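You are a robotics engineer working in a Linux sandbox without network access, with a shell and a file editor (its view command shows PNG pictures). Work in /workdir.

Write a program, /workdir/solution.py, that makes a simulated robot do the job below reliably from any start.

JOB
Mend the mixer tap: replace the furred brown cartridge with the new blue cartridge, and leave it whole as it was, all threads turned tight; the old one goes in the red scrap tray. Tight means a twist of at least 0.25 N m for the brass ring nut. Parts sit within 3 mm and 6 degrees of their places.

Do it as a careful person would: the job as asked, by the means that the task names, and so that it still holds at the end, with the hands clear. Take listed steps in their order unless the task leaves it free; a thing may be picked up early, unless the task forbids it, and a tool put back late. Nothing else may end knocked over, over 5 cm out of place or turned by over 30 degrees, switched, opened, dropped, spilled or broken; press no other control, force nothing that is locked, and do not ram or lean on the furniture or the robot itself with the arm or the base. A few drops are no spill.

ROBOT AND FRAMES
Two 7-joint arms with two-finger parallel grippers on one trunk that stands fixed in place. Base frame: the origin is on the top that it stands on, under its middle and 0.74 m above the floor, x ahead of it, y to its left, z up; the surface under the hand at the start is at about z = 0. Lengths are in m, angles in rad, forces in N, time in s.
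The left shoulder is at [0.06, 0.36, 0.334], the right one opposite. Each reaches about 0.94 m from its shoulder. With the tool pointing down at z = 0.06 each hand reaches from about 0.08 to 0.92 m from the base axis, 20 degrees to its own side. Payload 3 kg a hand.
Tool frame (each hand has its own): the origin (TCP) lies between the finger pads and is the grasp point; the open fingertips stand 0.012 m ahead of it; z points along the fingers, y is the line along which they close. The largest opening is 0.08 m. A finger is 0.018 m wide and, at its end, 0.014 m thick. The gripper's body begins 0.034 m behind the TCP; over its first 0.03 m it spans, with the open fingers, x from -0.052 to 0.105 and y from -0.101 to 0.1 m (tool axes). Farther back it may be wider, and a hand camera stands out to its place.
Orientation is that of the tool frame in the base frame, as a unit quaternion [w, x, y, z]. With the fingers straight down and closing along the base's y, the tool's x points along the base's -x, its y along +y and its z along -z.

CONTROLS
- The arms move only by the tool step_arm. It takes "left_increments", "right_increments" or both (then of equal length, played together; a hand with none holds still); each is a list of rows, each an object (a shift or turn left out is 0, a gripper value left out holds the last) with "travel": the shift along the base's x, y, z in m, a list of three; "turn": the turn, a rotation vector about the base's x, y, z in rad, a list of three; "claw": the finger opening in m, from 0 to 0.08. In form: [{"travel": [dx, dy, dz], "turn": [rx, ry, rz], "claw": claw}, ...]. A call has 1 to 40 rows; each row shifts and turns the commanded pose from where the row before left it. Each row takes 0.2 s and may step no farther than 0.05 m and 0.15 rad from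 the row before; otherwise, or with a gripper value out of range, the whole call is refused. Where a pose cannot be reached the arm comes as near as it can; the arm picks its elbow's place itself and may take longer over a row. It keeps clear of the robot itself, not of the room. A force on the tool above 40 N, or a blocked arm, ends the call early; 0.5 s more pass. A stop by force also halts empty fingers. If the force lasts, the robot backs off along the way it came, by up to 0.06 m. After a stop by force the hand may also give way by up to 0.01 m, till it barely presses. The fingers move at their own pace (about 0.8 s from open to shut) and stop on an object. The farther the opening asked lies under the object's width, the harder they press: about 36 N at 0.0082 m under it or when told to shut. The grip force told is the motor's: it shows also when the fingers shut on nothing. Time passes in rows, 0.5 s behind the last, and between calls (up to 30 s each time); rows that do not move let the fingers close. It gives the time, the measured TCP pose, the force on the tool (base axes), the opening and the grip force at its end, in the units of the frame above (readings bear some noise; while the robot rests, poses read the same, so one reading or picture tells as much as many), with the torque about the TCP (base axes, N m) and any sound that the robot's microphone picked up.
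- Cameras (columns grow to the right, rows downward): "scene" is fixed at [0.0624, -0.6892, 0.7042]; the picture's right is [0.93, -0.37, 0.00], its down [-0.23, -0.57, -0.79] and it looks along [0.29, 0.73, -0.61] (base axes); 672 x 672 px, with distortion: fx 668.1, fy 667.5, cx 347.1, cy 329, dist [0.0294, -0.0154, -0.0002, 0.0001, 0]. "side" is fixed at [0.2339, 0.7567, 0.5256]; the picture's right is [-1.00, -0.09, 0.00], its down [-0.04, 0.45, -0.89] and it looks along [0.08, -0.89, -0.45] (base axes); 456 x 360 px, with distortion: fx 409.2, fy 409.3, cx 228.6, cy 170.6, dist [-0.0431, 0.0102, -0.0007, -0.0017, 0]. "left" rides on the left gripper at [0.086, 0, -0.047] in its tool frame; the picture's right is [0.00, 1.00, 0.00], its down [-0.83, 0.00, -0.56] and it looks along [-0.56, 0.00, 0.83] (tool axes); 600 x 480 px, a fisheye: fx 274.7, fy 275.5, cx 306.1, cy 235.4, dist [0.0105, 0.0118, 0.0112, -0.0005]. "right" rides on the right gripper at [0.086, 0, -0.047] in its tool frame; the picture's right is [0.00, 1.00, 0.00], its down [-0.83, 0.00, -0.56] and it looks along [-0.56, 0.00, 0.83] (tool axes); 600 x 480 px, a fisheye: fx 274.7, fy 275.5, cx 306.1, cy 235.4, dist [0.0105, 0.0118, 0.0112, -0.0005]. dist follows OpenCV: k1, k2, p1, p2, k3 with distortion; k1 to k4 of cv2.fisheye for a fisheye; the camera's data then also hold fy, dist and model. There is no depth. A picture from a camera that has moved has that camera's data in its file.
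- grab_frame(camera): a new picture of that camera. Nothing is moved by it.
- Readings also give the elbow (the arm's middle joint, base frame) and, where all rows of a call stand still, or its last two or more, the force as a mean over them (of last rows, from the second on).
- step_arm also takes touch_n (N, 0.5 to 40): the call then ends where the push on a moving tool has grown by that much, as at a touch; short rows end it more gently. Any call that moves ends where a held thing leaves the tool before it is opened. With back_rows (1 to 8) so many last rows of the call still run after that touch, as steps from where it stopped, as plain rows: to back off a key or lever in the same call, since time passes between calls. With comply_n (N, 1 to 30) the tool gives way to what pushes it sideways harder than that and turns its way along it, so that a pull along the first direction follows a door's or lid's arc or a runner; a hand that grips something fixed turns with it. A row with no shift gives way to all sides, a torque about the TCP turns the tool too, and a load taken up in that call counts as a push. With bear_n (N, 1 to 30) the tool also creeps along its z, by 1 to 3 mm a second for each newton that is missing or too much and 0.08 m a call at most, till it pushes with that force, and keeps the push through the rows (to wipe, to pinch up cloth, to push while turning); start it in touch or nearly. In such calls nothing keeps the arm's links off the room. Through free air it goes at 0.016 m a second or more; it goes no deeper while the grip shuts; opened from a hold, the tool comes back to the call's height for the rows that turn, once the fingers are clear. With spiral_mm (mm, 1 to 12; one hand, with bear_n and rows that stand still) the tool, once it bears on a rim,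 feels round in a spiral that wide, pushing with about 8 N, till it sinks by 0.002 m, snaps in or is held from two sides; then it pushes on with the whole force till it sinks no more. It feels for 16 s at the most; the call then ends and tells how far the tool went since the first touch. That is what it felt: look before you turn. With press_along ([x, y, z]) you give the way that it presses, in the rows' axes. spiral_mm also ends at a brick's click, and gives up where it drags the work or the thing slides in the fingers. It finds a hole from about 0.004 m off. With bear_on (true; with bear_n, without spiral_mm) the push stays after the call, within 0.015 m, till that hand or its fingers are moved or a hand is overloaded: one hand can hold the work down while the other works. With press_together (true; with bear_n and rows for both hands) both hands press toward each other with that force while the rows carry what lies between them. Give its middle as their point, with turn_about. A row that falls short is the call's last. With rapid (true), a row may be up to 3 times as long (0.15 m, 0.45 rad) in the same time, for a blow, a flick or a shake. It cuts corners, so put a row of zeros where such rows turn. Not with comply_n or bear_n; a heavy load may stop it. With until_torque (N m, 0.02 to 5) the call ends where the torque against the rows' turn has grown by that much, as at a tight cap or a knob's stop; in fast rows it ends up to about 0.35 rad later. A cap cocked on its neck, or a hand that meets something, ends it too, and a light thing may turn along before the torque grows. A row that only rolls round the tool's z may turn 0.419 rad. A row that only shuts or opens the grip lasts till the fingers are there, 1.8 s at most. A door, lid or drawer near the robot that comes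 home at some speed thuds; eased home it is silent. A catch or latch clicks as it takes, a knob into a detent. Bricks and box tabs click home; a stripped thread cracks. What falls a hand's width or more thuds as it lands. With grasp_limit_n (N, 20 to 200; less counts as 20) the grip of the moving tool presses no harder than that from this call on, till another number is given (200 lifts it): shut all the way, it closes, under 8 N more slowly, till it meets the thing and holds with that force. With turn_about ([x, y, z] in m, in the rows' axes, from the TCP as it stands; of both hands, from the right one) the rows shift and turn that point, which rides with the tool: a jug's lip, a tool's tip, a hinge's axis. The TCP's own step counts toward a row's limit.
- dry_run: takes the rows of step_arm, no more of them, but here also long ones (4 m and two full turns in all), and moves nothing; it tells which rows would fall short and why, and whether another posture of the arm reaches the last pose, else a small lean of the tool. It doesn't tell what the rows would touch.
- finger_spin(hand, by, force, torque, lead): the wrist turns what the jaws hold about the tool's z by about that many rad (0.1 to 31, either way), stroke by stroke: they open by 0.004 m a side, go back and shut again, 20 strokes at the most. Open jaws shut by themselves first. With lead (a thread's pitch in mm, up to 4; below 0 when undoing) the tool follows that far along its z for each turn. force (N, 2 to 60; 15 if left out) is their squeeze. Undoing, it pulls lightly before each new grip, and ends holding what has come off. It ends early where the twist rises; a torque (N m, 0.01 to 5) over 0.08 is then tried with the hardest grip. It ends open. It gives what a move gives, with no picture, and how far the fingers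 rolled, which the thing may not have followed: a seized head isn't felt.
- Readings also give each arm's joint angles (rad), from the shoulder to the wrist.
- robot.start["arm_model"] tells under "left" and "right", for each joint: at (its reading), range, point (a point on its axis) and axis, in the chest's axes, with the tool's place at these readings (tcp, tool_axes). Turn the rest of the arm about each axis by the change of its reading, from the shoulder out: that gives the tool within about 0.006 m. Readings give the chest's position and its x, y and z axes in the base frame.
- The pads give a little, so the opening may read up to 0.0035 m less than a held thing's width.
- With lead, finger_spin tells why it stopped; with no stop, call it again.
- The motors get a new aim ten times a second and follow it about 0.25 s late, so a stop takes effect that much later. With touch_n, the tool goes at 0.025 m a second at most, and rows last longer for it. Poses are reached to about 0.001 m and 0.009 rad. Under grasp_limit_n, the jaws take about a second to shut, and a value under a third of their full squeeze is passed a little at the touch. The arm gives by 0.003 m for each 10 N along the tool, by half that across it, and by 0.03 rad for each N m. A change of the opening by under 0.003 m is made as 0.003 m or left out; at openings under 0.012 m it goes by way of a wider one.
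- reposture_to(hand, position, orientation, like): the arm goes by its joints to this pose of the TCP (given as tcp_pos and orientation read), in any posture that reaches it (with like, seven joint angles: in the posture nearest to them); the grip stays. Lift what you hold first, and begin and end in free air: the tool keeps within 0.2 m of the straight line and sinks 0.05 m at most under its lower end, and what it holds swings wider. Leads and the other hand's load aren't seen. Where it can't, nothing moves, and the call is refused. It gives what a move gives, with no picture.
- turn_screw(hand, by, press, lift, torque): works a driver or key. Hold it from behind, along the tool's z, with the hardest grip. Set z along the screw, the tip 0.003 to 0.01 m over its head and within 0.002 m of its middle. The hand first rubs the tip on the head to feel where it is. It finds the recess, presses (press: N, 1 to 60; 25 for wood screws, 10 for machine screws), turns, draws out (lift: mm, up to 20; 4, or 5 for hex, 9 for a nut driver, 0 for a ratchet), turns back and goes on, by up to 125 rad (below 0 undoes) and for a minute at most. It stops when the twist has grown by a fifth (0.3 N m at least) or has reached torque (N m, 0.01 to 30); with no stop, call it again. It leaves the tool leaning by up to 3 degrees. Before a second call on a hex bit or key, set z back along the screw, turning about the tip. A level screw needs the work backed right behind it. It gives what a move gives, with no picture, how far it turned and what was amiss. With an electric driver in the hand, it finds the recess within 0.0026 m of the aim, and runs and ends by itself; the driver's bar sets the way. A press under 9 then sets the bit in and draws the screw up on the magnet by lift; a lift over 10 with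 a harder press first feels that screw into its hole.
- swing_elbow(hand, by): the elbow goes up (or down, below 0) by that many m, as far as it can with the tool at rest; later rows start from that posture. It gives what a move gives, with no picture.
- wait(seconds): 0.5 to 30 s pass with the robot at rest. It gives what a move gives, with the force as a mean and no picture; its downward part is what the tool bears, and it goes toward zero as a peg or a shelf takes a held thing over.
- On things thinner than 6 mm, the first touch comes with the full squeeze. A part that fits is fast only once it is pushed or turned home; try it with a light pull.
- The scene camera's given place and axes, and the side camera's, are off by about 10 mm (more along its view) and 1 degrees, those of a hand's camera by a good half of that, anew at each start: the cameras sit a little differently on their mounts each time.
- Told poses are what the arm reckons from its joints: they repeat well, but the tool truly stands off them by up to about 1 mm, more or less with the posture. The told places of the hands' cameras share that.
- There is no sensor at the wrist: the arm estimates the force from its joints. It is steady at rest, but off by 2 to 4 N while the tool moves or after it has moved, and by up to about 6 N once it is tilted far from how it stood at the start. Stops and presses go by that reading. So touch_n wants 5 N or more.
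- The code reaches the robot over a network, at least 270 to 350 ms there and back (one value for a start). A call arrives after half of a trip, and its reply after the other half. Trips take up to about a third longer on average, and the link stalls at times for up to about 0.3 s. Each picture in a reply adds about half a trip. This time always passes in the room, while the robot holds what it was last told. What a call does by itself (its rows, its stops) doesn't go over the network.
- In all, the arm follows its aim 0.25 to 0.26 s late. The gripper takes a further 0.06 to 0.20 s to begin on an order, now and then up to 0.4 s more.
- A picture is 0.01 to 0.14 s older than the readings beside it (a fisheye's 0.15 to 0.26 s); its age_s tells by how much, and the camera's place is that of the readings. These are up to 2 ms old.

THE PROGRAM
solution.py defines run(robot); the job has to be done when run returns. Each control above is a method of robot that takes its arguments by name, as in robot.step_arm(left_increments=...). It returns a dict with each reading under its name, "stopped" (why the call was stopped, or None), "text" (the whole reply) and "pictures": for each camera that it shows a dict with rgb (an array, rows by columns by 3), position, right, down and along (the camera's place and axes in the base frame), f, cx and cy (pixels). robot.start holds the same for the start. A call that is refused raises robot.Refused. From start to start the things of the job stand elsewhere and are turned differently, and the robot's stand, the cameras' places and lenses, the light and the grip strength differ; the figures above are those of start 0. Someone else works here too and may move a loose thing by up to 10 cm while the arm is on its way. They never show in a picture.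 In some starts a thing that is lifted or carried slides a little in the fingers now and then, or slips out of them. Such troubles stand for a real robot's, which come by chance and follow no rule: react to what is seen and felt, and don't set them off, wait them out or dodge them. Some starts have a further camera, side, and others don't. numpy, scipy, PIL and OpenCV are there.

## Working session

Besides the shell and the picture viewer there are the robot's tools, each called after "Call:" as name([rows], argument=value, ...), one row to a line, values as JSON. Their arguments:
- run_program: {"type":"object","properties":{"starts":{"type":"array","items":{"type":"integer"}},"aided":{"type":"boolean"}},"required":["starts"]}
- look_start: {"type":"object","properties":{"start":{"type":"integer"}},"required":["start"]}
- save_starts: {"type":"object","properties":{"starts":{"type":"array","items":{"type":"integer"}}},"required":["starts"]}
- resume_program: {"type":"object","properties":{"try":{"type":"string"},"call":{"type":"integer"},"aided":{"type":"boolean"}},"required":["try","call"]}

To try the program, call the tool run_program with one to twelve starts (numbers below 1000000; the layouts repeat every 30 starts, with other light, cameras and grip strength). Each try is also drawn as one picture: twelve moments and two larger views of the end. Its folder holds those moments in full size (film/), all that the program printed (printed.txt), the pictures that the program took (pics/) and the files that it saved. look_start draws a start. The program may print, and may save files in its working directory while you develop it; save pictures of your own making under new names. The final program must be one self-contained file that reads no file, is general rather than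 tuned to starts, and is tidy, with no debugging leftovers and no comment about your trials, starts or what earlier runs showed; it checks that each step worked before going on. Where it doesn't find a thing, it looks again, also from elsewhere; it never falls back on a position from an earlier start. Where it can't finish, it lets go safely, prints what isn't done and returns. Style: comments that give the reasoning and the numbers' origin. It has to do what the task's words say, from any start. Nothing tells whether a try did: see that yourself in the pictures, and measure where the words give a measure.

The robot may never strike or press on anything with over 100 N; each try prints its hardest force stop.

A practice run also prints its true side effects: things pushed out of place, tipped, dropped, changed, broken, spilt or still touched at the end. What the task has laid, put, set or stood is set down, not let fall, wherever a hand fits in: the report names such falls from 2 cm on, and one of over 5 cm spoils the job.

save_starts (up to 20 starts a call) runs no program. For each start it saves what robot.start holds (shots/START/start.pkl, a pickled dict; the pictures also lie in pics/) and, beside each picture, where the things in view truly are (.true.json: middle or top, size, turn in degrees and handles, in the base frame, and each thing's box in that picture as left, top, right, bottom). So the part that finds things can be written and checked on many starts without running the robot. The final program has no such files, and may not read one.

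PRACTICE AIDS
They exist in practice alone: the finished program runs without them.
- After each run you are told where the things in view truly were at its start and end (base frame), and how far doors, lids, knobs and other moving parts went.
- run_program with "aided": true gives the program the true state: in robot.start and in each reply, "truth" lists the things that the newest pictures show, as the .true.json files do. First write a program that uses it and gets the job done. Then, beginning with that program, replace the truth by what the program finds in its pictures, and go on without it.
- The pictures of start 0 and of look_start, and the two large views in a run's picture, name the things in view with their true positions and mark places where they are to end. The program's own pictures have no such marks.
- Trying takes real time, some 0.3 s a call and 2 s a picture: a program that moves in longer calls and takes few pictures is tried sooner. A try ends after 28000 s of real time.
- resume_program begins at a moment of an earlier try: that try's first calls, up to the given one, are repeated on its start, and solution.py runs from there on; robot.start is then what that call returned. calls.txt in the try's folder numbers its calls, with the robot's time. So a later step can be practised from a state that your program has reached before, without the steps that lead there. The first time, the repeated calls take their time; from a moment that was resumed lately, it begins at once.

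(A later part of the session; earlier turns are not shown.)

Call:
run_program(starts=[1010,1011,1012,1013,1014,1015,1016,1017,1018,1019,1020,1021])

```text
start 1010: the program ran to its end; ended at 689 s after 397 calls; force stops 0; side effects: none; picture: runs/054_start1010/film.png
truly, at the start (base frame, m): spare mixer tap middle [0.245, -0.011, 0.069], turned -48.0 degrees; blue cartridge middle [0.346, 0.225, 0.039], turned -90.0 degrees; chrome dome middle [0.208, 0.029, 0.143], turned -48.0 degrees; chrome lever middle [0.233, 0.001, 0.18], turned -48.0 degrees; tap scrap top [0.381, -0.286, 0.004], turned -80.0 degrees; mixer tap leaflet middle [0.619, 0.171, 0.133], turned -91.0 degrees; white spares tray middle [0.348, 0.225, 0.007], turned -90.0 degrees; red scrap tray middle [0.381, -0.286, 0.013], turned -80.0 degrees
truly, at the end (base frame, m): spare mixer tap middle [0.244, -0.011, 0.069], turned -48.0 degrees; blue cartridge middle [0.206, 0.028, 0.147], turned -48.0 degrees; chrome dome middle [0.208, 0.029, 0.143], turned -53.0 degrees; chrome lever middle [0.234, 0.002, 0.18], turned -46.0 degrees; furred brown cartridge middle [0.38, -0.286, 0.039], turned -120.0 degrees; tap scrap top [0.381, -0.286, 0.004], turned -80.0 degrees; red scrap tray middle [0.381, -0.286, 0.013], turned -80.0 degrees; folded teal t-shirt middle [0.183, 0.771, 0.03], turned -89.0 degrees; folded teal t-shirt middle [0.189, 0.776, 0.01], turned -91.0 degrees
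Setback: the part slipped out of the fingers.
The tap is mended.

start 1011: the program ran to its end; ended at 860 s after 492 calls; force stops 0; side effects: none; picture: runs/054_start1011/film.png
truly, at the start (base frame, m): spare mixer tap middle [0.266, -0.017, 0.069], turned -92.0 degrees; blue cartridge middle [0.246, 0.225, 0.039], turned -90.0 degrees; chrome dome middle [0.268, 0.037, 0.143], turned -92.0 degrees; chrome lever middle [0.267, -0.001, 0.18], turned -92.0 degrees; tap scrap top [0.271, -0.269, 0.004], turned -89.0 degrees; mixer tap leaflet middle [0.502, 0.1, 0.133], turned -92.0 degrees
truly, at the end (base frame, m): spare mixer tap middle [0.266, -0.017, 0.069], turned -92.0 degrees; blue cartridge middle [0.267, 0.037, 0.147], turned -92.0 degrees; chrome dome middle [0.268, 0.038, 0.143], turned -93.0 degrees; chrome lever middle [0.267, 0.0, 0.18], turned -92.0 degrees; furred brown cartridge middle [0.277, -0.27, 0.039], turned 31.0 degrees; tap scrap top [0.271, -0.269, 0.004], turned -89.0 degrees; red scrap tray middle [0.271, -0.269, 0.013], turned -89.0 degrees; folded teal t-shirt middle [0.083, 0.771, 0.03], turned -89.0 degrees; folded teal t-shirt middle [0.089, 0.776, 0.01], turned -91.0 degrees; wooden linen tray middle [0.408, 0.815, 0.015], turned -90.0 degrees
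Setback: the hand met something on its way.
Setback: the part slipped out of the fingers.
Setback: the part slipped out of the fingers.
The tap is mended.

start 1012: the program ran to its end; ended at 629 s after 373 calls; force stops 0; side effects: none; picture: runs/054_start1012/film.png
truly, at the start (base frame, m): spare mixer tap middle [0.277, 0.006, 0.069], turned -112.0 degrees; blue cartridge middle [0.296, 0.275, 0.039], turned -90.0 degrees; chrome dome middle [0.297, 0.057, 0.143], turned -112.0 degrees; chrome lever middle [0.283, 0.022, 0.18], turned -112.0 degrees; tap scrap top [0.328, -0.246, 0.004], turned -92.0 degrees; mixer tap leaflet middle [0.544, 0.22, 0.133], turned -93.0 degrees
truly, at the end (base frame, m): spare mixer tap middle [0.277, 0.006, 0.069], turned -112.0 degrees; blue cartridge middle [0.296, 0.058, 0.147], turned -112.0 degrees; chrome dome middle [0.297, 0.057, 0.143], turned -112.0 degrees; chrome lever middle [0.283, 0.022, 0.18], turned -112.0 degrees; furred brown cartridge middle [0.33, -0.246, 0.039], turned 32.0 degrees; tap scrap top [0.328, -0.246, 0.004], turned -92.0 degrees; red scrap tray middle [0.328, -0.246, 0.013], turned -92.0 degrees; folded teal t-shirt middle [0.133, 0.821, 0.03], turned -89.0 degrees; folded teal t-shirt middle [0.139, 0.826, 0.01], turned -91.0 degrees
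The tap is mended.

start 1013: the program ran to its end; ended at 600 s after 366 calls; force stops 0; side effects: none; picture: runs/054_start1013/film.png
truly, at the start (base frame, m): spare mixer tap middle [0.36, -0.024, 0.069], turned -56.0 degrees; blue cartridge middle [0.346, 0.225, 0.039], turned -90.0 degrees; chrome dome middle [0.329, 0.021, 0.143], turned -56.0 degrees; chrome lever middle [0.351, -0.01, 0.18], turned -56.0 degrees; tap scrap top [0.335, -0.28, 0.004], turned -90.0 degrees; mixer tap leaflet middle [0.615, 0.231, 0.133], turned -92.0 degrees; red scrap tray middle [0.335, -0.28, 0.013], turned -90.0 degrees
truly, at the end (base frame, m): spare mixer tap middle [0.36, -0.024, 0.069], turned -55.0 degrees; blue cartridge middle [0.328, 0.02, 0.147], turned -55.0 degrees; chrome dome middle [0.329, 0.021, 0.143], turned -57.0 degrees; chrome lever middle [0.351, -0.01, 0.18], turned -55.0 degrees; furred brown cartridge middle [0.334, -0.281, 0.039], turned -31.0 degrees; tap scrap top [0.335, -0.28, 0.004], turned -90.0 degrees; red scrap tray middle [0.335, -0.28, 0.013], turned -90.0 degrees; folded teal t-shirt middle [0.183, 0.771, 0.03], turned -89.0 degrees; folded teal t-shirt middle [0.189, 0.776, 0.01], turned -91.0 degrees
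The tap is mended.

start 1014: the program ran to its end; ended at 965 s after 526 calls; force stops 0; side effects: none; picture: runs/054_start1014/film.png
truly, at the start (base frame, m): spare mixer tap middle [0.217, -0.087, 0.069], turned -86.0 degrees; blue cartridge middle [0.296, 0.175, 0.039], turned -90.0 degrees; chrome dome middle [0.213, -0.033, 0.143], turned -86.0 degrees; chrome lever middle [0.216, -0.071, 0.18], turned -86.0 degrees; tap scrap top [0.366, -0.342, 0.004], turned -116.0 degrees; mixer tap leaflet middle [0.541, 0.069, 0.133], turned -92.0 degrees
truly, at the end (base frame, m): spare mixer tap middle [0.217, -0.087, 0.069], turned -86.0 degrees; blue cartridge middle [0.212, -0.033, 0.147], turned -86.0 degrees; chrome dome middle [0.213, -0.033, 0.143], turned 156.0 degrees; chrome lever middle [0.216, -0.071, 0.18], turned -86.0 degrees; furred brown cartridge middle [0.365, -0.342, 0.039], turned -89.0 degrees; tap scrap top [0.366, -0.342, 0.004], turned -116.0 degrees; red scrap tray middle [0.366, -0.342, 0.013], turned -116.0 degrees; folded teal t-shirt middle [0.133, 0.721, 0.03], turned -89.0 degrees; folded teal t-shirt middle [0.139, 0.726, 0.01], turned -91.0 degrees
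Setback: the part slipped out of the fingers.
Setback: the dome is no longer where it was.
Setback: the dome is no longer where it was.
The tap is mended.

start 1015: the program ran to its end; ended at 618 s after 376 calls; force stops 0; side effects: none; picture: runs/054_start1015/film.png
truly, at the start (base frame, m): spare mixer tap middle [0.237, 0.097, 0.069], turned -82.0 degrees; blue cartridge middle [0.296, 0.325, 0.039], turned -90.0 degrees; chrome dome middle [0.229, 0.151, 0.143], turned -82.0 degrees; chrome lever middle [0.235, 0.113, 0.18], turned -82.0 degrees; tap scrap top [0.29, -0.137, 0.004], turned -87.0 degrees; mixer tap leaflet middle [0.549, 0.332, 0.133], turned -99.0 degrees; white spares tray middle [0.298, 0.325, 0.007], turned -90.0 degrees
truly, at the end (base frame, m): spare mixer tap middle [0.237, 0.097, 0.069], turned -82.0 degrees; blue cartridge middle [0.228, 0.151, 0.147], turned -82.0 degrees; chrome dome middle [0.229, 0.151, 0.143], turned -82.0 degrees; chrome lever middle [0.235, 0.114, 0.18], turned -82.0 degrees; furred brown cartridge middle [0.292, -0.139, 0.039], turned 31.0 degrees; tap scrap top [0.29, -0.137, 0.004], turned -87.0 degrees; red scrap tray middle [0.29, -0.137, 0.013], turned -87.0 degrees; folded teal t-shirt middle [0.133, 0.871, 0.03], turned -89.0 degrees; folded teal t-shirt middle [0.139, 0.876, 0.01], turned -91.0 degrees
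The tap is mended.

start 1016: the program ran to its end; ended at 638 s after 378 calls; force stops 0; side effects: none; picture: runs/054_start1016/film.png
truly, at the start (base frame, m): spare mixer tap middle [0.271, -0.115, 0.069], turned -78.0 degrees; blue cartridge middle [0.346, 0.125, 0.039], turned -90.0 degrees; chrome dome middle [0.259, -0.062, 0.143], turned -78.0 degrees; chrome lever middle [0.267, -0.099, 0.18], turned -78.0 degrees; tap scrap top [0.386, -0.376, 0.004], turned -109.0 degrees; mixer tap leaflet middle [0.592, 0.105, 0.133], turned -81.0 degrees; red scrap tray middle [0.386, -0.376, 0.013], turned -109.0 degrees; white spares tray middle [0.348, 0.125, 0.007], turned -90.0 degrees
truly, at the end (base frame, m): spare mixer tap middle [0.271, -0.115, 0.069], turned -78.0 degrees; blue cartridge middle [0.258, -0.062, 0.147], turned -78.0 degrees; chrome dome middle [0.259, -0.062, 0.143], turned -78.0 degrees; chrome lever middle [0.267, -0.099, 0.18], turned -78.0 degrees; furred brown cartridge middle [0.386, -0.378, 0.039], turned -60.0 degrees; tap scrap top [0.386, -0.376, 0.004], turned -109.0 degrees; red scrap tray middle [0.386, -0.376, 0.013], turned -109.0 degrees; folded teal t-shirt middle [0.183, 0.671, 0.03], turned -89.0 degrees
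The tap is mended.

start 1017: the program ran to its end; ended at 618 s after 360 calls; force stops 0; side effects: none; picture: runs/054_start1017/film.png
truly, at the start (base frame, m): spare mixer tap middle [0.372, 0.094, 0.069], turned -101.0 degrees; blue cartridge middle [0.346, 0.325, 0.039], turned -90.0 degrees; chrome dome middle [0.382, 0.148, 0.143], turned -101.0 degrees; chrome lever middle [0.375, 0.111, 0.18], turned -101.0 degrees; tap scrap top [0.397, -0.164, 0.004], turned -104.0 degrees; mixer tap leaflet middle [0.603, 0.28, 0.133], turned -91.0 degrees; white spares tray middle [0.348, 0.325, 0.007], turned -90.0 degrees
truly, at the end (base frame, m): spare mixer tap middle [0.372, 0.094, 0.069], turned -101.0 degrees; blue cartridge middle [0.381, 0.149, 0.147], turned -101.0 degrees; chrome dome middle [0.382, 0.148, 0.143], turned -101.0 degrees; chrome lever middle [0.375, 0.111, 0.18], turned -101.0 degrees; furred brown cartridge middle [0.398, -0.166, 0.039], turned 31.0 degrees; tap scrap top [0.397, -0.164, 0.004], turned -104.0 degrees; red scrap tray middle [0.397, -0.164, 0.013], turned -104.0 degrees; folded teal t-shirt middle [0.183, 0.871, 0.03], turned -89.0 degrees; folded teal t-shirt middle [0.189, 0.876, 0.01], turned -91.0 degrees
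The tap is mended.

start 1018: the program ran to its end; ended at 1452 s after 739 calls; force stops 0; side effects: none; picture: runs/054_start1018/film.png
truly, at the start (base frame, m): spare mixer tap middle [0.292, 0.004, 0.069], turned -102.0 degrees; blue cartridge middle [0.246, 0.225, 0.039], turned -90.0 degrees; chrome dome middle [0.303, 0.057, 0.143], turned -102.0 degrees; chrome lever middle [0.296, 0.02, 0.18], turned -102.0 degrees; tap scrap top [0.238, -0.237, 0.004], turned -89.0 degrees; mixer tap leaflet middle [0.526, 0.177, 0.133], turned -88.0 degrees
truly, at the end (base frame, m): spare mixer tap middle [0.292, 0.004, 0.069], turned -102.0 degrees; blue cartridge middle [0.302, 0.058, 0.147], turned -102.0 degrees; chrome dome middle [0.303, 0.057, 0.143], turned -101.0 degrees; chrome lever middle [0.296, 0.02, 0.18], turned -102.0 degrees; furred brown cartridge middle [0.252, -0.223, 0.039], turned 176.0 degrees; tap scrap top [0.238, -0.237, 0.004], turned -89.0 degrees; red scrap tray middle [0.238, -0.237, 0.013], turned -89.0 degrees; folded teal t-shirt middle [0.083, 0.771, 0.03], turned -89.0 degrees; folded teal t-shirt middle [0.089, 0.776, 0.01], turned -91.0 degrees
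Setback: the part slipped out of the fingers.
Setback: the old cartridge is no longer where it was.
Setback: the part slipped out of the fingers.
Setback: the part slipped out of the fingers.
The tap is mended.

start 1019: the program ran to its end; ended at 626 s after 373 calls; force stops 0; side effects: none; picture: runs/054_start1019/film.png
truly, at the start (base frame, m): spare mixer tap middle [0.223, 0.017, 0.069], turned -78.0 degrees; blue cartridge middle [0.296, 0.275, 0.039], turned -90.0 degrees; chrome dome middle [0.211, 0.07, 0.143], turned -78.0 degrees; chrome lever middle [0.219, 0.033, 0.18], turned -78.0 degrees; tap scrap top [0.285, -0.254, 0.004], turned -90.0 degrees; mixer tap leaflet middle [0.558, 0.244, 0.133], turned -92.0 degrees
truly, at the end (base frame, m): spare mixer tap middle [0.223, 0.017, 0.069], turned -78.0 degrees; blue cartridge middle [0.21, 0.07, 0.147], turned -78.0 degrees; chrome dome middle [0.211, 0.07, 0.143], turned -78.0 degrees; chrome lever middle [0.219, 0.033, 0.18], turned -78.0 degrees; furred brown cartridge middle [0.285, -0.257, 0.039], turned -60.0 degrees; tap scrap top [0.285, -0.254, 0.004], turned -90.0 degrees; red scrap tray middle [0.285, -0.254, 0.013], turned -90.0 degrees; folded teal t-shirt middle [0.133, 0.821, 0.03], turned -89.0 degrees; folded teal t-shirt middle [0.139, 0.826, 0.01], turned -91.0 degrees
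The tap is mended.

start 1020: the program ran to its end; ended at 598 s after 367 calls; force stops 0; side effects: none; picture: runs/054_start1020/film.png
truly, at the start (base frame, m): spare mixer tap middle [0.251, -0.028, 0.069], turned -116.0 degrees; blue cartridge middle [0.246, 0.225, 0.039], turned -90.0 degrees; chrome dome middle [0.275, 0.021, 0.143], turned -116.0 degrees; chrome lever middle [0.258, -0.013, 0.18], turned -116.0 degrees; tap scrap top [0.246, -0.278, 0.004], turned -70.0 degrees; mixer tap leaflet middle [0.512, 0.168, 0.133], turned -84.0 degrees
truly, at the end (base frame, m): spare mixer tap middle [0.251, -0.028, 0.069], turned -116.0 degrees; blue cartridge middle [0.274, 0.022, 0.147], turned -116.0 degrees; chrome dome middle [0.275, 0.021, 0.143], turned -116.0 degrees; chrome lever middle [0.258, -0.013, 0.18], turned -116.0 degrees; furred brown cartridge middle [0.276, -0.272, 0.039], turned 31.0 degrees; tap scrap top [0.246, -0.278, 0.004], turned -70.0 degrees; red scrap tray middle [0.246, -0.278, 0.013], turned -70.0 degrees; folded teal t-shirt middle [0.083, 0.771, 0.03], turned -89.0 degrees; folded teal t-shirt middle [0.089, 0.776, 0.01], turned -91.0 degrees
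The tap is mended.

start 1021: the program ran to its end; ended at 581 s after 370 calls; force stops 0; side effects: none; picture: runs/054_start1021/film.png
truly, at the start (base frame, m): spare mixer tap middle [0.379, -0.044, 0.069], turned -81.0 degrees; blue cartridge middle [0.346, 0.225, 0.039], turned -90.0 degrees; chrome dome middle [0.37, 0.01, 0.143], turned -81.0 degrees; chrome lever middle [0.376, -0.027, 0.18], turned -81.0 degrees; tap scrap top [0.389, -0.286, 0.004], turned -84.0 degrees; mixer tap leaflet middle [0.622, 0.225, 0.133], turned -88.0 degrees; red scrap tray middle [0.389, -0.286, 0.013], turned -84.0 degrees
truly, at the end (base frame, m): spare mixer tap middle [0.379, -0.044, 0.069], turned -81.0 degrees; blue cartridge middle [0.368, 0.01, 0.147], turned -80.0 degrees; chrome dome middle [0.37, 0.01, 0.143], turned -85.0 degrees; chrome lever middle [0.375, -0.027, 0.18], turned -82.0 degrees; furred brown cartridge middle [0.387, -0.287, 0.039], turned -60.0 degrees; tap scrap top [0.389, -0.286, 0.004], turned -84.0 degrees; red scrap tray middle [0.389, -0.286, 0.013], turned -84.0 degrees; folded teal t-shirt middle [0.183, 0.771, 0.03], turned -89.0 degrees; folded teal t-shirt middle [0.189, 0.777, 0.01], turned -91.0 degrees
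The tap is mended.
```

```bash
cd /workdir; cmp solution.py /tmp/final_b.py && echo same; wc -l solution.py; ls runs | tail -15; ls runs/054_start1011; cat runs/054_start1011/printed.txt
```

```text
same
2010 solution.py
053_start213
053_start214
053_start227
054_start1010
054_start1011
054_start1012
054_start1013
054_start1014
054_start1015
054_start1016
054_start1017
054_start1018
054_start1019
054_start1020
054_start1021
calls.txt
film
film.png
pics
printed.txt
solution.py
Setback: the hand met something on its way.
Setback: the part slipped out of the fingers.
Setback: the part slipped out of the fingers.
The tap is mended.
```

```bash
cd /workdir; grep -n -i -E "stop|met|left the|slid|slip|force" runs/054_start1011/calls.txt | head -60; wc -l runs/054_start1011/calls.txt; grep -n "met something" solution.py
```

```text
492 runs/054_start1011/calls.txt
928:            raise Trouble('the hand met something on its way')
1472:            raise Trouble(f'the fingers met something at the {part.name}')
```

```bash
cd /workdir; sed -n 880,960p solution.py; head -c 6000 runs/054_start1011/calls.txt
```

```text
        """Runs rows of step_arm. Returns whether a touch, a force or a twist ended them early."""
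        for first in range(0, len(rows), 40):
            batch = rows[first:first + 40]
            try:
                self.note(self.robot.step_arm(**{self.side + '_increments': batch}, **options))
            except self.robot.Refused as refusal:
                raise Trouble(f'the robot refused a move ({refusal})') from None
            self.fell_short = 'out of reach' in self.reply['text']
            if self.reply['stopped'] or self.fell_short or 'bear_n' in options:
                self.aim = self.pose  # the robot has taken a new aim about here
            else:
                for row in batch:
                    place = self.aim[:3, 3] + row.get('travel', 0)
                    self.aim = frame(turn=row.get('turn', (0, 0, 0))) @ self.aim
                    self.aim[:3, 3] = place
            if self.holding is not None and self.opening < self.holding / 2:
                self.holding = None
                raise Trouble('the part slipped out of the fingers')
            if self.reply['stopped']:
                return True
            if self.fell_short:
                break
        return False

    def way(self, start, goal, pace, turn_pace):
        """Poses on the straight way after the start, up to the goal. The wrist never rolls across its stops."""
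        place, (lean, yaw) = start[:3, 3], lean_and_yaw(start)
        shift, leaning = goal[:3, 3] - place, lean_and_yaw(goal)[0] - lean
        rolling = self.roll(goal) - self.roll(start) + wrap(self.middle_yaw(goal[:3, 3]) - self.middle_yaw(place))
        count = int(max(np.linalg.norm(shift) / pace, (np.linalg.norm(leaning) + abs(rolling)) / turn_pace)) + 1
        return [frame(place + share * shift, lean + share * leaning) @ tool_at((0, 0, 0), yaw + share * rolling)
                for share in np.arange(1, count + 1) / count]

    def rows(self, goals, pace, turn_pace=0.14):
        """The rows of step_arm that lead from the aim through the goals."""
        poses = [self.aim]
        for goal in goals:
            poses += self.way(poses[-1], goal, pace, turn_pace)
        return [{'travel': (b - a)[:3, 3].tolist(),
                 'turn': Rotation.from_matrix(b[:3, :3] @ a[:3, :3].T).as_rotvec().tolist()}
                for a, b in zip(poses, poses[1:])]

    def move(self, *goals, opening=None, slack=0.02):
        """Through free air, by way of all the goals: 0.2 m/s empty and 0.125 m/s with a part."""
        rows = self.rows(goals, 0.04 if self.holding is None else 0.025)
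        if opening is not None:
            rows[0]['claw'] = opening
        if self.play(rows):
            raise Trouble('the hand met something on its way')
        if self.fell_short and np.linalg.norm(self.place - goals[-1][:3, 3]) > slack:
            raise Trouble('a pose was out of reach')
        # Readings scatter by 0.4 mm round the true aim, so they correct the reckoned one by a share.
        off = inverse(self.aim) @ self.pose
        share = 0.35 if np.linalg.norm(off[:3, 3]) < 1.5 * MM else 1.0
        self.aim = self.aim @ frame(share * off[:3, 3], share * Rotation.from_matrix(off[:3, :3]).as_rotvec())

    def settle(self, goal):
        """Moves there, and again while more than the arm's usual scatter is left."""
        for _ in range(4):
            self.move(goal)
            off = inverse(goal) @ self.pose
            if np.linalg.norm(off[:3, 3]) < 0.7 * MM and Rotation.from_matrix(off[:3, :3]).magnitude() < 0.01:
                return
        if self.fell_short:
            raise Trouble('a pose was out of reach')

    def feel(self, shift, push=8.0, pace=4 * MM):
        """Moves slowly by the shift, or till something resists. Returns whether something did.

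        The force is told 2 to 4 N off in motion, so a stop counts only if it comes twice at one spot.
        """
        goal, way = self.aim[:3, 3] + shift, np.array(shift) / np.linalg.norm(shift)
        for attempt in range(8):
            before, aim = self.place, self.aim
            rest = (goal - aim[:3, 3]) @ way
            count = int(abs(rest) / pace) + 1
            if not self.play([{'travel': (way * rest / count).tolist()}] * count, touch_n=push):
                return False
            self.aim = shifted(aim, way * ((self.place - aim[:3, 3]) @ way))  # it stays on the rows' line
            if attempt and (self.place - before) @ way < 1 * MM:
                break
1 1.4 s step_arm
2 6.0 s step_arm
3 6.4 s dry_run
4 7.4 s step_arm
5 9.4 s step_arm
6 9.7 s grab_frame
7 10.3 s dry_run
8 11.3 s step_arm
9 14.2 s step_arm
10 14.5 s grab_frame
11 15.3 s dry_run
12 16.4 s step_arm
13 18.4 s step_arm
14 18.7 s grab_frame
15 19.3 s dry_run
16 20.3 s step_arm
17 22.9 s step_arm
18 23.3 s grab_frame
19 23.8 s dry_run
20 24.9 s step_arm
21 26.9 s step_arm
22 27.2 s grab_frame
23 27.8 s dry_run
24 28.8 s step_arm
25 31.2 s step_arm
26 31.5 s grab_frame
27 32.1 s dry_run
28 33.1 s step_arm
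29 35.6 s step_arm
30 35.9 s grab_frame
31 36.5 s dry_run
32 37.5 s step_arm
33 39.5 s step_arm
34 39.8 s grab_frame
35 47.4 s dry_run
36 48.5 s step_arm
37 54.9 s step_arm
38 55.2 s grab_frame
39 70.0 s dry_run
40 71.1 s step_arm
41 73.1 s step_arm
42 73.4 s grab_frame
43 74.0 s dry_run
44 75.4 s step_arm
45 79.2 s step_arm
46 79.6 s grab_frame
47 80.1 s dry_run
48 81.6 s step_arm
49 85.4 s step_arm
50 85.7 s grab_frame
51 88.6 s dry_run
52 90.0 s step_arm
53 93.0 s step_arm
54 93.4 s grab_frame
55 94.8 s step_arm
56 95.8 s step_arm
57 98.5 s step_arm
58 100.5 s step_arm
59 102.5 s step_arm
60 105.1 s dry_run
61 105.4 s dry_run
62 106.5 s step_arm
63 111.9 s step_arm
64 112.2 s grab_frame
65 113.7 s step_arm
66 116.2 s step_arm
67 117.5 s step_arm
68 118.9 s step_arm
69 120.2 s step_arm
70 120.5 s grab_frame
71 121.1 s dry_run
72 123.0 s step_arm
73 126.2 s step_arm
74 126.5 s grab_frame
75 127.9 s step_arm
76 129.0 s step_arm
77 130.0 s step_arm
78 132.6 s step_arm
79 134.4 s step_arm
80 137.5 s step_arm
81 139.4 s dry_run
82 139.8 s dry_run
83 141.3 s step_arm
84 142.5 s swing_elbow
85 142.8 s dry_run
86 144.8 s dry_run
87 145.2 s dry_run
88 146.2 s step_arm
89 149.2 s step_arm
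90 150.4 s swing_elbow
91 150.7 s dry_run
92 151.0 s dry_run
93 152.1 s step_arm
94 153.9 s step_arm
95 154.2 s grab_frame
96 155.0 s dry_run
97 156.0 s step_arm
98 157.4 s step_arm
99 157.7 s grab_frame
100 158.3 s dry_run
101 159.3 s step_arm
102 162.2 s step_arm
103 162.5 s grab_frame
104 163.1 s dry_run
105 164.1 s step_arm
106 167.5 s step_arm
107 167.8 s grab_frame
108 168.4 s dry_run
109 169.4 s step_arm
110 172.2 s step_arm
111 172.6 s grab_frame
112 176.4 s dry_run
113 177.4 s step_arm
114 184.2 s step_arm
115 184.6 s grab_frame
116 185.8 s step_arm
117 188.5 s step_arm
118 190.3 s step_arm
119 193.3 s step_arm
120 195.2 s dry_run
121 195.6 s dry_run
122 196.8 s step_arm
123 203.0 s step_arm
124 203.4 s grab_frame
125 204.7 s step_arm
126 207.3 s step_arm
127 208.6 s step_arm
128 210.0 s step_arm
129 211.0 s step_arm
130 211.3 s grab_frame
131 212.8 s step_arm
132 213.1 s grab_frame
133 215.0 s step_arm
134 218.8 s step_arm
135 219.2 s grab_frame
136 220.6 s step_arm
137 223.2 s step_arm
138 225.1 s step_arm
139 226.8 s step_arm
140 229.9 s step_arm
141 232.0 s step_arm
142 235.1 s step_arm
143 236.1 s step_arm
144 237.9 s step_arm
145 238.9 s step_arm
146 242.0 s step_arm
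147 243.4 s step_arm
148 246.4 s step_arm
149 247.4 s step_arm
150 249.1 s step_arm
151 250.8 s step_arm
152 253.9 s step_arm
153 256.0 s step_arm
154 259.1 s step_arm
155 260.1 s step_arm
156 261.9 s step_arm
157 263.7 s step_arm
158 266.7 s step_arm
159 268.9 s step_arm
160 271.9 s step_arm
161 272.9 s step_arm
162 275.5 s step_arm
163 277.2 s step_arm
164 281.0 s step_arm
165 282.4 s step_arm
166 285.5 s step_arm
167 286.5 s step_arm
168 288.1 s step_arm
169 289.1 s step_arm
170 292.2 s step_arm
171 294.4 s step_arm
172 296.0 s step_arm
173 297.5 s dry_run
174 297.9 s dry_run
175 299.1 s step_arm
176 306.7 s step_arm
177 307.0 s grab_frame
178 308.4 s step_arm
179 311.0 s step_arm
180 312.3 s step_arm
181 313.9 s step_arm
182 315.2 s step_arm
183 315.5 s grab_frame
184 316.1 s dry_run
185 318.3 s step_arm
186 326.5 s step_arm
187 326.8 s grab_frame
188 328.2 s step_arm
189 330.9 s step_arm
190 332.7 s step_arm
191 335.1 s step_arm
192 335.5 s dry_run
193 336.9 s step_arm
194 344.5 s step_arm
195 344.8 s grab_frame
196 345.4 s dry_run
197 346.5 s step_arm
198 349.6 s step_arm
199 349.9 s grab_frame
200 351.4 s step_arm
201 353.6 s step_arm
202 354.8 s step_arm
203 356.4 s step_arm
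204 357.6 s step_arm
205 357.9 s grab_frame
206 358.6 s dry_run
207 360.2 s step_arm
208 361.8 s step_arm
209 362.1 s grab_frame
210 362.8 s dry_run
211 363.1 s dry_run
212 364.1 s step_arm
213 367.9 s step_arm
214 368.2 s grab_frame
215 370.2 s dry_run
216 370.6 s dry_run
217 370.9 s dry_run
218 371.2 s dry_run
219 371.6 s dry_run
220 371.9 s dry_run
221 372.9 s step_arm
222 376.0 s step_arm
223 378.7 s reposture_to
224 383.3 s step_arm
225 383.6 s grab_frame
226 384.9 s step_arm
227 387.5 s step_arm
228 389.4 s step_arm
229 390.6 s step_arm
230 392.6 s step_arm
231 395.4 s step_arm
232 396.5 s swing_elbow
233 396.8 s dry_run
234 397.2 s dry_run
235 398.2 s step_arm
236 400.2 s step_arm
237 400.6 s grab_frame
238 401.3 s dry_run
239 402.3 s step_arm
240 403.7 s step_arm
241 404.1 s grab_frame
242 404.6 s dry_run
243 405.6 s step_arm
244 408.4 s step_arm
245 408.8 s grab_frame
246 409.3 s dry_run
247 410.3 s step_arm
248 413.8 s step_arm
249 414.1 s grab_frame
250 414.6 s dry_run
251 415.7 s step_arm
252 418.5 s step_arm
253 418.8 s grab_frame
254 449.3 s dry_run
255 450.3 s step_arm
256 457.0 s step_arm
257 457.3 s grab_frame
258 470.6 s dry_run
259 471.6 s step_arm
260 475.1 s step_arm
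261 475.4 s grab_frame
262 475.9 s dry_run
263 477.6 s step_arm
264 480.2 s step_arm
265 480.5 s grab_frame
266 481.1 s dry_run
267 489.3 s dry_run
268 490.6 s step_arm
269 493.6 s step_arm
270 493.9 s grab_frame
271 495.2 s step_arm
272 496.2 s step_arm
273 498.9 s step_arm
274 500.7 s step_arm
275 501.9 s step_arm
276 503.8 s dry_run
277 504.2 s dry_run
278 506.1 s step_arm
279 513.3 s step_arm
280 513.6 s grab_frame
281 515.0 s step_arm
282 517.5 s step_arm
283 518.8 s step_arm
284 520.4 s step_arm
285 521.6 s step_arm
286 522.0 s grab_frame
287 522.6 s dry_run
288 524.4 s step_arm
289 528.3 s step_arm
290 528.6 s grab_frame
291 529.1 s dry_run
292 530.6 s 
```

View /workdir/runs/054_start1011/film.png

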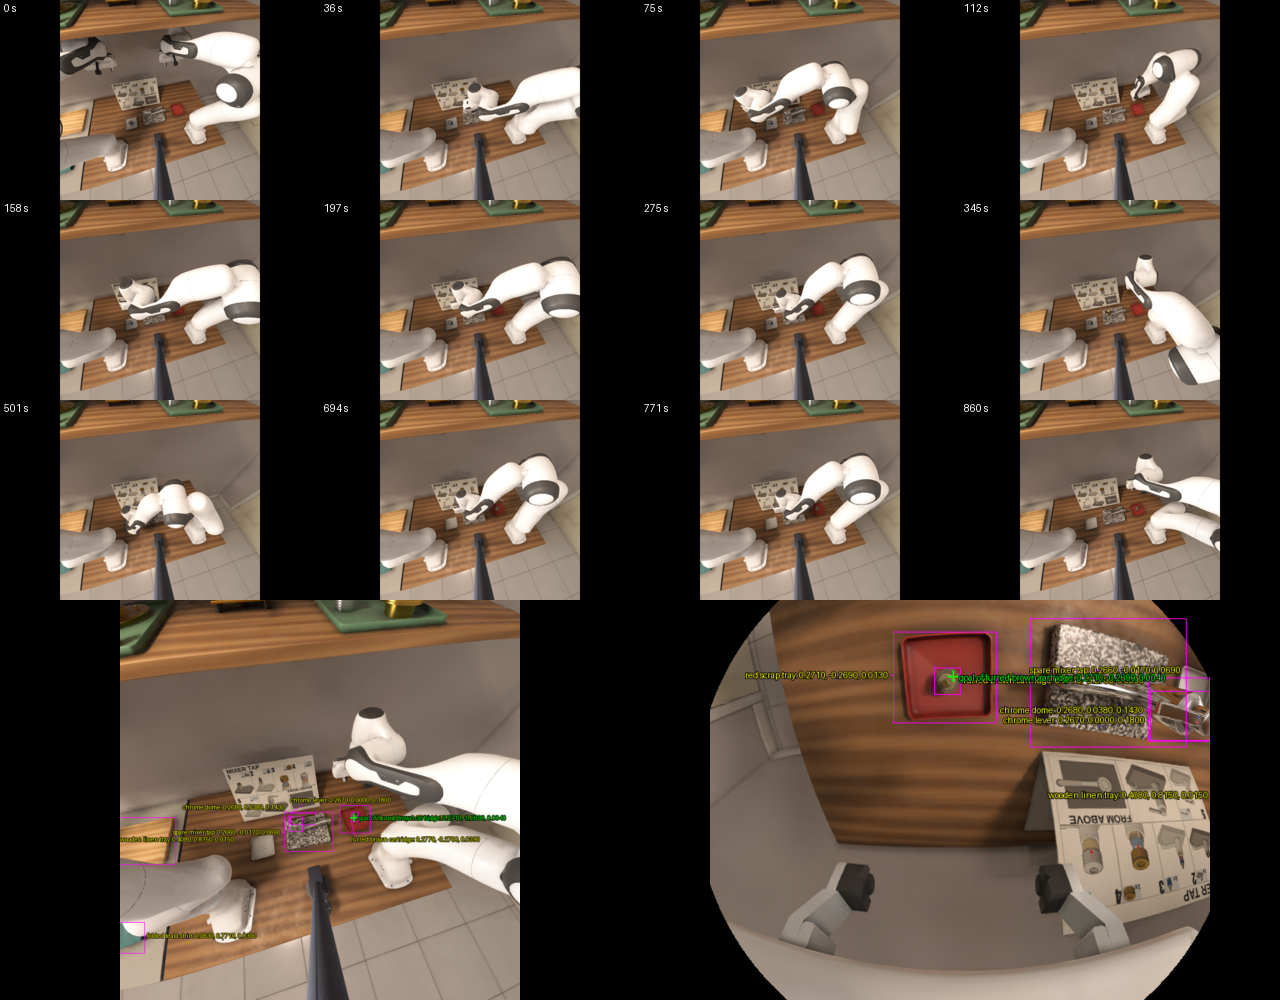

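```bash
cd /workdir; cp solution.py /tmp/final_keep.py; cat > solution.py <<'EOF'
def run(robot):
    print(robot.start.get('stopped'))
    print(robot.start.get('text'))
EOF
```

```text
(no output)
```

Call:
resume_program(try="054_start1011", call=80)

```text
start 1011: the program ran to its end; ended at 138 s after 0 calls; force stops 0; side effects: tap dome is still touched; picture: runs/055_start1011/film.png
truly, at the start (base frame, m): spare mixer tap middle [0.266, -0.017, 0.069], turned -92.0 degrees; blue cartridge middle [0.246, 0.225, 0.039], turned -90.0 degrees; chrome dome middle [0.268, 0.037, 0.143], turned -92.0 degrees; chrome lever middle [0.267, -0.001, 0.18], turned -92.0 degrees; tap scrap top [0.271, -0.269, 0.004], turned -89.0 degrees; mixer tap leaflet middle [0.502, 0.1, 0.133], turned -92.0 degrees
truly, at the end (base frame, m): spare mixer tap middle [0.266, -0.017, 0.069], turned -92.0 degrees; blue cartridge middle [0.246, 0.225, 0.039], turned -90.0 degrees; brass ring nut middle [0.268, 0.037, 0.142], turned -92.0 degrees; chrome dome middle [0.268, 0.038, 0.186], turned -92.0 degrees; chrome lever middle [0.392, -0.338, 0.008], turned -136.0 degrees; tap scrap top [0.271, -0.269, 0.004], turned -89.0 degrees; mixer tap leaflet middle [0.502, 0.1, 0.133], turned -92.0 degrees; white spares tray middle [0.248, 0.225, 0.007], turned -90.0 degrees; red scrap tray middle [0.271, -0.269, 0.013], turned -89.0 degrees; folded teal t-shirt middle [0.083, 0.771, 0.03], turned -89.0 degrees; folded teal t-shirt middle [0.089, 0.776, 0.01], turned -91.0 degrees; wooden linen tray middle [0.408, 0.815, 0.015], turned -90.0 degrees
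None
clock: 137.5
left_tcp_pos: [0.2404, 0.88, 0.419]
left_orientation: [-0.001, -0.223, 0.975, 0.003]
left_force: [0.4, 1.3, -1.4]
left_torque: [0.18, -0.15, -0.08]
left_width: 0.08
left_grip_force: 0.0
left_joint angles: [-0.34, -0.063, -0.873, 1.892, -0.054, 1.288, -0.749]
left_elbow: [0.0699, 0.431, 0.6531]
right_tcp_pos: [0.2683, 0.0383, 0.1987]
right_orientation: [-0.001, -0.242, 0.97, 0.0]
right_force: [-0.5, 0.6, -1.4]
right_torque: [-0.1, 0.02, -0.1]
right_width: 0.0562
right_grip_force: 30.7
right_joint angles: [0.466, -0.093, 0.628, 2.545, 0.087, 0.675, 0.536]
right_elbow: [0.0711, -0.3, 0.655]
right joints allow a turn about the tool's z of: [1.571, -4.189]
chest position: [0.0002, -0.0001, 0.3338]
chest axes: [[1.0, 0.0, 0.0], [0.0, 1.0, 0.0], [0.0, 0.0, 1.0]]
head pan, tilt: [-0.262, 1.014]
heard: pop
```

```bash
cd /workdir; cp /tmp/final_keep.py solution.py; cmp solution.py /tmp/final_b.py && echo restored
```

```text
restored
```

```bash
cd /workdir; cat > solution.py <<'EOF'
def run(robot):
    print(robot.start.get('stopped'))
    print(robot.start.get('text'))
EOF
grep -n "swing_elbow" -B22 -A12 /tmp/final_b.py | sed -n 1,120p
```

```text
850-        By the arm's model, that end stands 88 mm off the wrist toward the elbow; it bulges to one side.
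851-        """
852-        wrist, back = carry(pose, WRIST_PLACE), -pose[:3, 2]
853-        side = np.cross(self.shoulder + 0.3 * UP - wrist, back)
854-        side /= np.linalg.norm(side)
855-        return wrist + 0.088 * np.cross(back, side) + np.outer((0, 0.08), side)
856-
857-    def is_wound_up(self):
858-        """Move by move, the robot turns joints 1 and 3 against each other, till one is at its end (2.86 rad)."""
859-        return abs(self.reply[self.side + '_joint angles'][2]) > 1.3  # one long move can add about as much again
860-
861-    def unwind(self):
862-        """Takes the plain posture, with the elbow on top. The tool may swing on the way, so it needs free air."""
863-        # Joint 1 points at the tool, joints 4 and 6 are bent about as in the arm's model, 7 is in its middle.
864-        plain = [-self.outward * heading(self.place - self.shoulder), 0, 0, 2.0, 0, 1.3, -self.ROLL_MIDDLE]
865-        with contextlib.suppress(self.robot.Refused):
866-            self.note(self.robot.reposture_to(hand=self.side, position=self.reply[self.side + '_tcp_pos'],
867-                                              orientation=self.reply[self.side + '_orientation'], like=plain))
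868-        self.aim = self.pose
869-
870-    def raise_elbow(self):
871-        with contextlib.suppress(self.robot.Refused):
872:            self.note(self.robot.swing_elbow(hand=self.side, by=0.3))
873-
874-    def can_go(self, *goals):
875-        """Whether the robot itself finds this way in reach and clear of its other arm."""
876-        reply = self.robot.dry_run(**{self.side + '_increments': self.rows(goals, 0.1, 0.35)})
877-        return 'fall short' not in reply['text']
878-
879-    def play(self, rows, **options):
880-        """Runs rows of step_arm. Returns whether a touch, a force or a twist ended them early."""
881-        for first in range(0, len(rows), 40):
882-            batch = rows[first:first + 40]
883-            try:
884-                self.note(self.robot.step_arm(**{self.side + '_increments': batch}, **options))
```

Call:
resume_program(try="054_start1011", call=83)

```text
start 1011: the program ran to its end; ended at 141 s after 0 calls; force stops 0; side effects: none; picture: runs/056_start1011/film.png
truly, at the start (base frame, m): spare mixer tap middle [0.266, -0.017, 0.069], turned -92.0 degrees; blue cartridge middle [0.246, 0.225, 0.039], turned -90.0 degrees; chrome dome middle [0.268, 0.037, 0.143], turned -92.0 degrees; chrome lever middle [0.267, -0.001, 0.18], turned -92.0 degrees; tap scrap top [0.271, -0.269, 0.004], turned -89.0 degrees; mixer tap leaflet middle [0.502, 0.1, 0.133], turned -92.0 degrees
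truly, at the end (base frame, m): spare mixer tap middle [0.266, -0.017, 0.069], turned -92.0 degrees; blue cartridge middle [0.246, 0.225, 0.039], turned -90.0 degrees; brass ring nut middle [0.268, 0.037, 0.142], turned -92.0 degrees; chrome dome middle [0.268, 0.038, 0.144], turned -94.0 degrees; chrome lever middle [0.392, -0.338, 0.008], turned -136.0 degrees; furred brown cartridge middle [0.267, 0.038, 0.147], turned -92.0 degrees; tap scrap top [0.271, -0.269, 0.004], turned -89.0 degrees; mixer tap leaflet middle [0.502, 0.1, 0.133], turned -92.0 degrees; white spares tray middle [0.248, 0.225, 0.007], turned -90.0 degrees; red scrap tray middle [0.271, -0.269, 0.013], turned -89.0 degrees; folded teal t-shirt middle [0.083, 0.771, 0.03], turned -89.0 degrees; folded teal t-shirt middle [0.089, 0.776, 0.01], turned -91.0 degrees; wooden linen tray middle [0.408, 0.815, 0.015], turned -90.0 degrees
stopped in row 2 (right hand): the held thing left the tool; the commanded pose is now the measured one
clock: 141.3
left_tcp_pos: [0.2404, 0.88, 0.419]
left_orientation: [-0.001, -0.223, 0.975, 0.003]
left_force: [0.4, 1.3, -1.4]
left_torque: [0.18, -0.16, -0.1]
left_width: 0.08
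left_grip_force: 0.0
left_joint angles: [-0.34, -0.063, -0.873, 1.892, -0.054, 1.288, -0.749]
left_elbow: [0.0699, 0.431, 0.6531]
right_tcp_pos: [0.2683, 0.0382, 0.2341]
right_orientation: [-0.001, -0.242, 0.97, 0.0]
right_force: [0.4, 2.7, -0.5]
right_torque: [-0.27, 0.01, 0.0]
right_width: 0.0324
right_grip_force: 0.0
right_joint angles: [0.482, -0.182, 0.611, 2.517, 0.148, 0.78, 0.489]
right_elbow: [0.0471, -0.314, 0.657]
right joints allow a turn about the tool's z of: [2.094, -4.189]
chest position: [0.0002, -0.0001, 0.3338]
chest axes: [[1.0, 0.0, 0.0], [0.0, 1.0, 0.0], [0.0, 0.0, 1.0]]
head pan, tilt: [-0.262, 1.014]
stopped in row 2 (right hand): the held thing left the tool; the commanded pose is now the measured one
```

```bash
cd /workdir; cp /tmp/final_keep.py solution.py; cmp solution.py /tmp/final_b.py && echo restored
```

```text
restored
```

```bash
cd /workdir; grep -n "holding" solution.py; grep -n "def recover" -A50 solution.py | head -120; grep -n "Setback" -B30 -A25 solution.py; grep -n "slipped out of the fingers" dev/src/*; cat dev/ed.py
```

```text
811:        self.holding = None  # the width of what the fingers hold
895:            if self.holding is not None and self.opening < self.holding / 2:
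896:                self.holding = None
924:        rows = self.rows(goals, 0.04 if self.holding is None else 0.025)
983:        self.holding = found
986:        self.holding = None
1058:        if self.arm.holding is None and self.arm.is_wound_up():
1078:        body = np.vstack([HAND, finger_points(self.arm.holding), carry(self.held, part.points)])
1479:        self.arm.open(opening or opening_for(self.arm.holding))
1673:        options, opening = [], opening_for(self.arm.holding)
1949:        if self.arm.holding is None:
1981:        if self.arm.holding is not None and self.setbacks > 3:
1984:        elif self.arm.holding is not None:
1946-    def back_off(self):
1947-        """After trouble: notes where a lost part was last, and gets the hand clear of things."""
1948-        cornered = self.arm.fell_short
1949-        if self.arm.holding is None:
1950-            if self.held is not None:
1951-                self.lying[self.load], self.held = self.arm.pose @ self.held, None
1952-            if self.arm.place[2] < CRUISE - 0.01:
1953-                self.arm.feel(-0.04 * self.arm.aim[:3, 2], push=20)
1954-        elif self.on_tap(self.arm.pose @ self.held):
1955-            self.draw_up(self.load)
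1956-        for _ in range(6):  # where the robot's own body is in the way, there is most room well in front of it
1957-            self.arm.raise_elbow()
1958-            if not cornered and self.arm.can_go(self.route(self.arm.aim)[0]):
1959-                break
1960-            front = heading((0.4, 0.1 * self.arm.outward, 0) - self.arm.place)
1961-            steps = [0.03 * toward(front + turn * DEG) + 0.01 * UP for turn in sorted(range(-135, 181, 45), key=abs)]
1962-            possible = (step for step in steps if self.arm.can_go(shifted(self.arm.aim, step)))
1963-            self.arm.feel(next(possible, steps[0]), push=20)
1964-            cornered = False
1965-
1966-    def persist(self, step, *parts):
1967-        """Runs a step till it works. After any trouble it begins again with a new look for the part."""
1968-        for self.setbacks in range(10):
1969-            try:
1970-                if self.setbacks:
1971-                    self.back_off()
1972-                return step(*parts)
1973-            except Lost:
1974-                raise
1975-            except Exception as trouble:  # also a picture that defeats the arithmetic; the next one may not
1976:                print(f'Setback: {trouble}.')
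1977-        raise Lost('trying again has not helped')
1978-
1979-    def let_go(self):
1980-        """Sets down what is held, on a free spot or else by feel right below, and takes the hand up."""
1981-        if self.arm.holding is not None and self.setbacks > 3:
1982-            self.arm.feel(-0.3 * UP)
1983-            self.release()
1984-        elif self.arm.holding is not None:
1985-            self.park(self.load)
1986-        self.back_off()
1987-        self.arm.move(self.route(self.arm.aim)[0])
1988-
1989-
1990-def run(robot):
1991-    job = Job(robot)
1992-    steps = [('find the tap and the new cartridge', job.prepare, NEW),
1993-             ('take off the lever', job.lay_aside, LEVER),
1994-             ('take off the dome', job.lay_aside, DOME),
1995-             ('unscrew the ring nut', job.lay_aside, NUT),
1996-             ('put the old cartridge in the red tray', job.scrap, OLD),
1997-             ('fit the new cartridge', job.fit, NEW),
1998-             ('screw the ring nut tight', job.fit, NUT),
1999-             ('fit the dome', job.fit, DOME),
2000-             ('fit the lever', job.fit, LEVER),
2001-             ('see that the old cartridge is still in the tray', job.recheck_scrap, OLD)]
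dev/src/p6_arm.py:126:                raise Trouble('the part slipped out of the fingers')
def sub(f, a, b, n=1):
    f = __import__('glob').glob('/workdir/dev/src/' + f + '*')[0]
    s = open(f).read(); assert s.count(a) >= 1, (f, a)
    assert n == 0 or s.count(a) == 1, ('many', f, a)
    open(f, 'w').write(s.replace(a, b))
```

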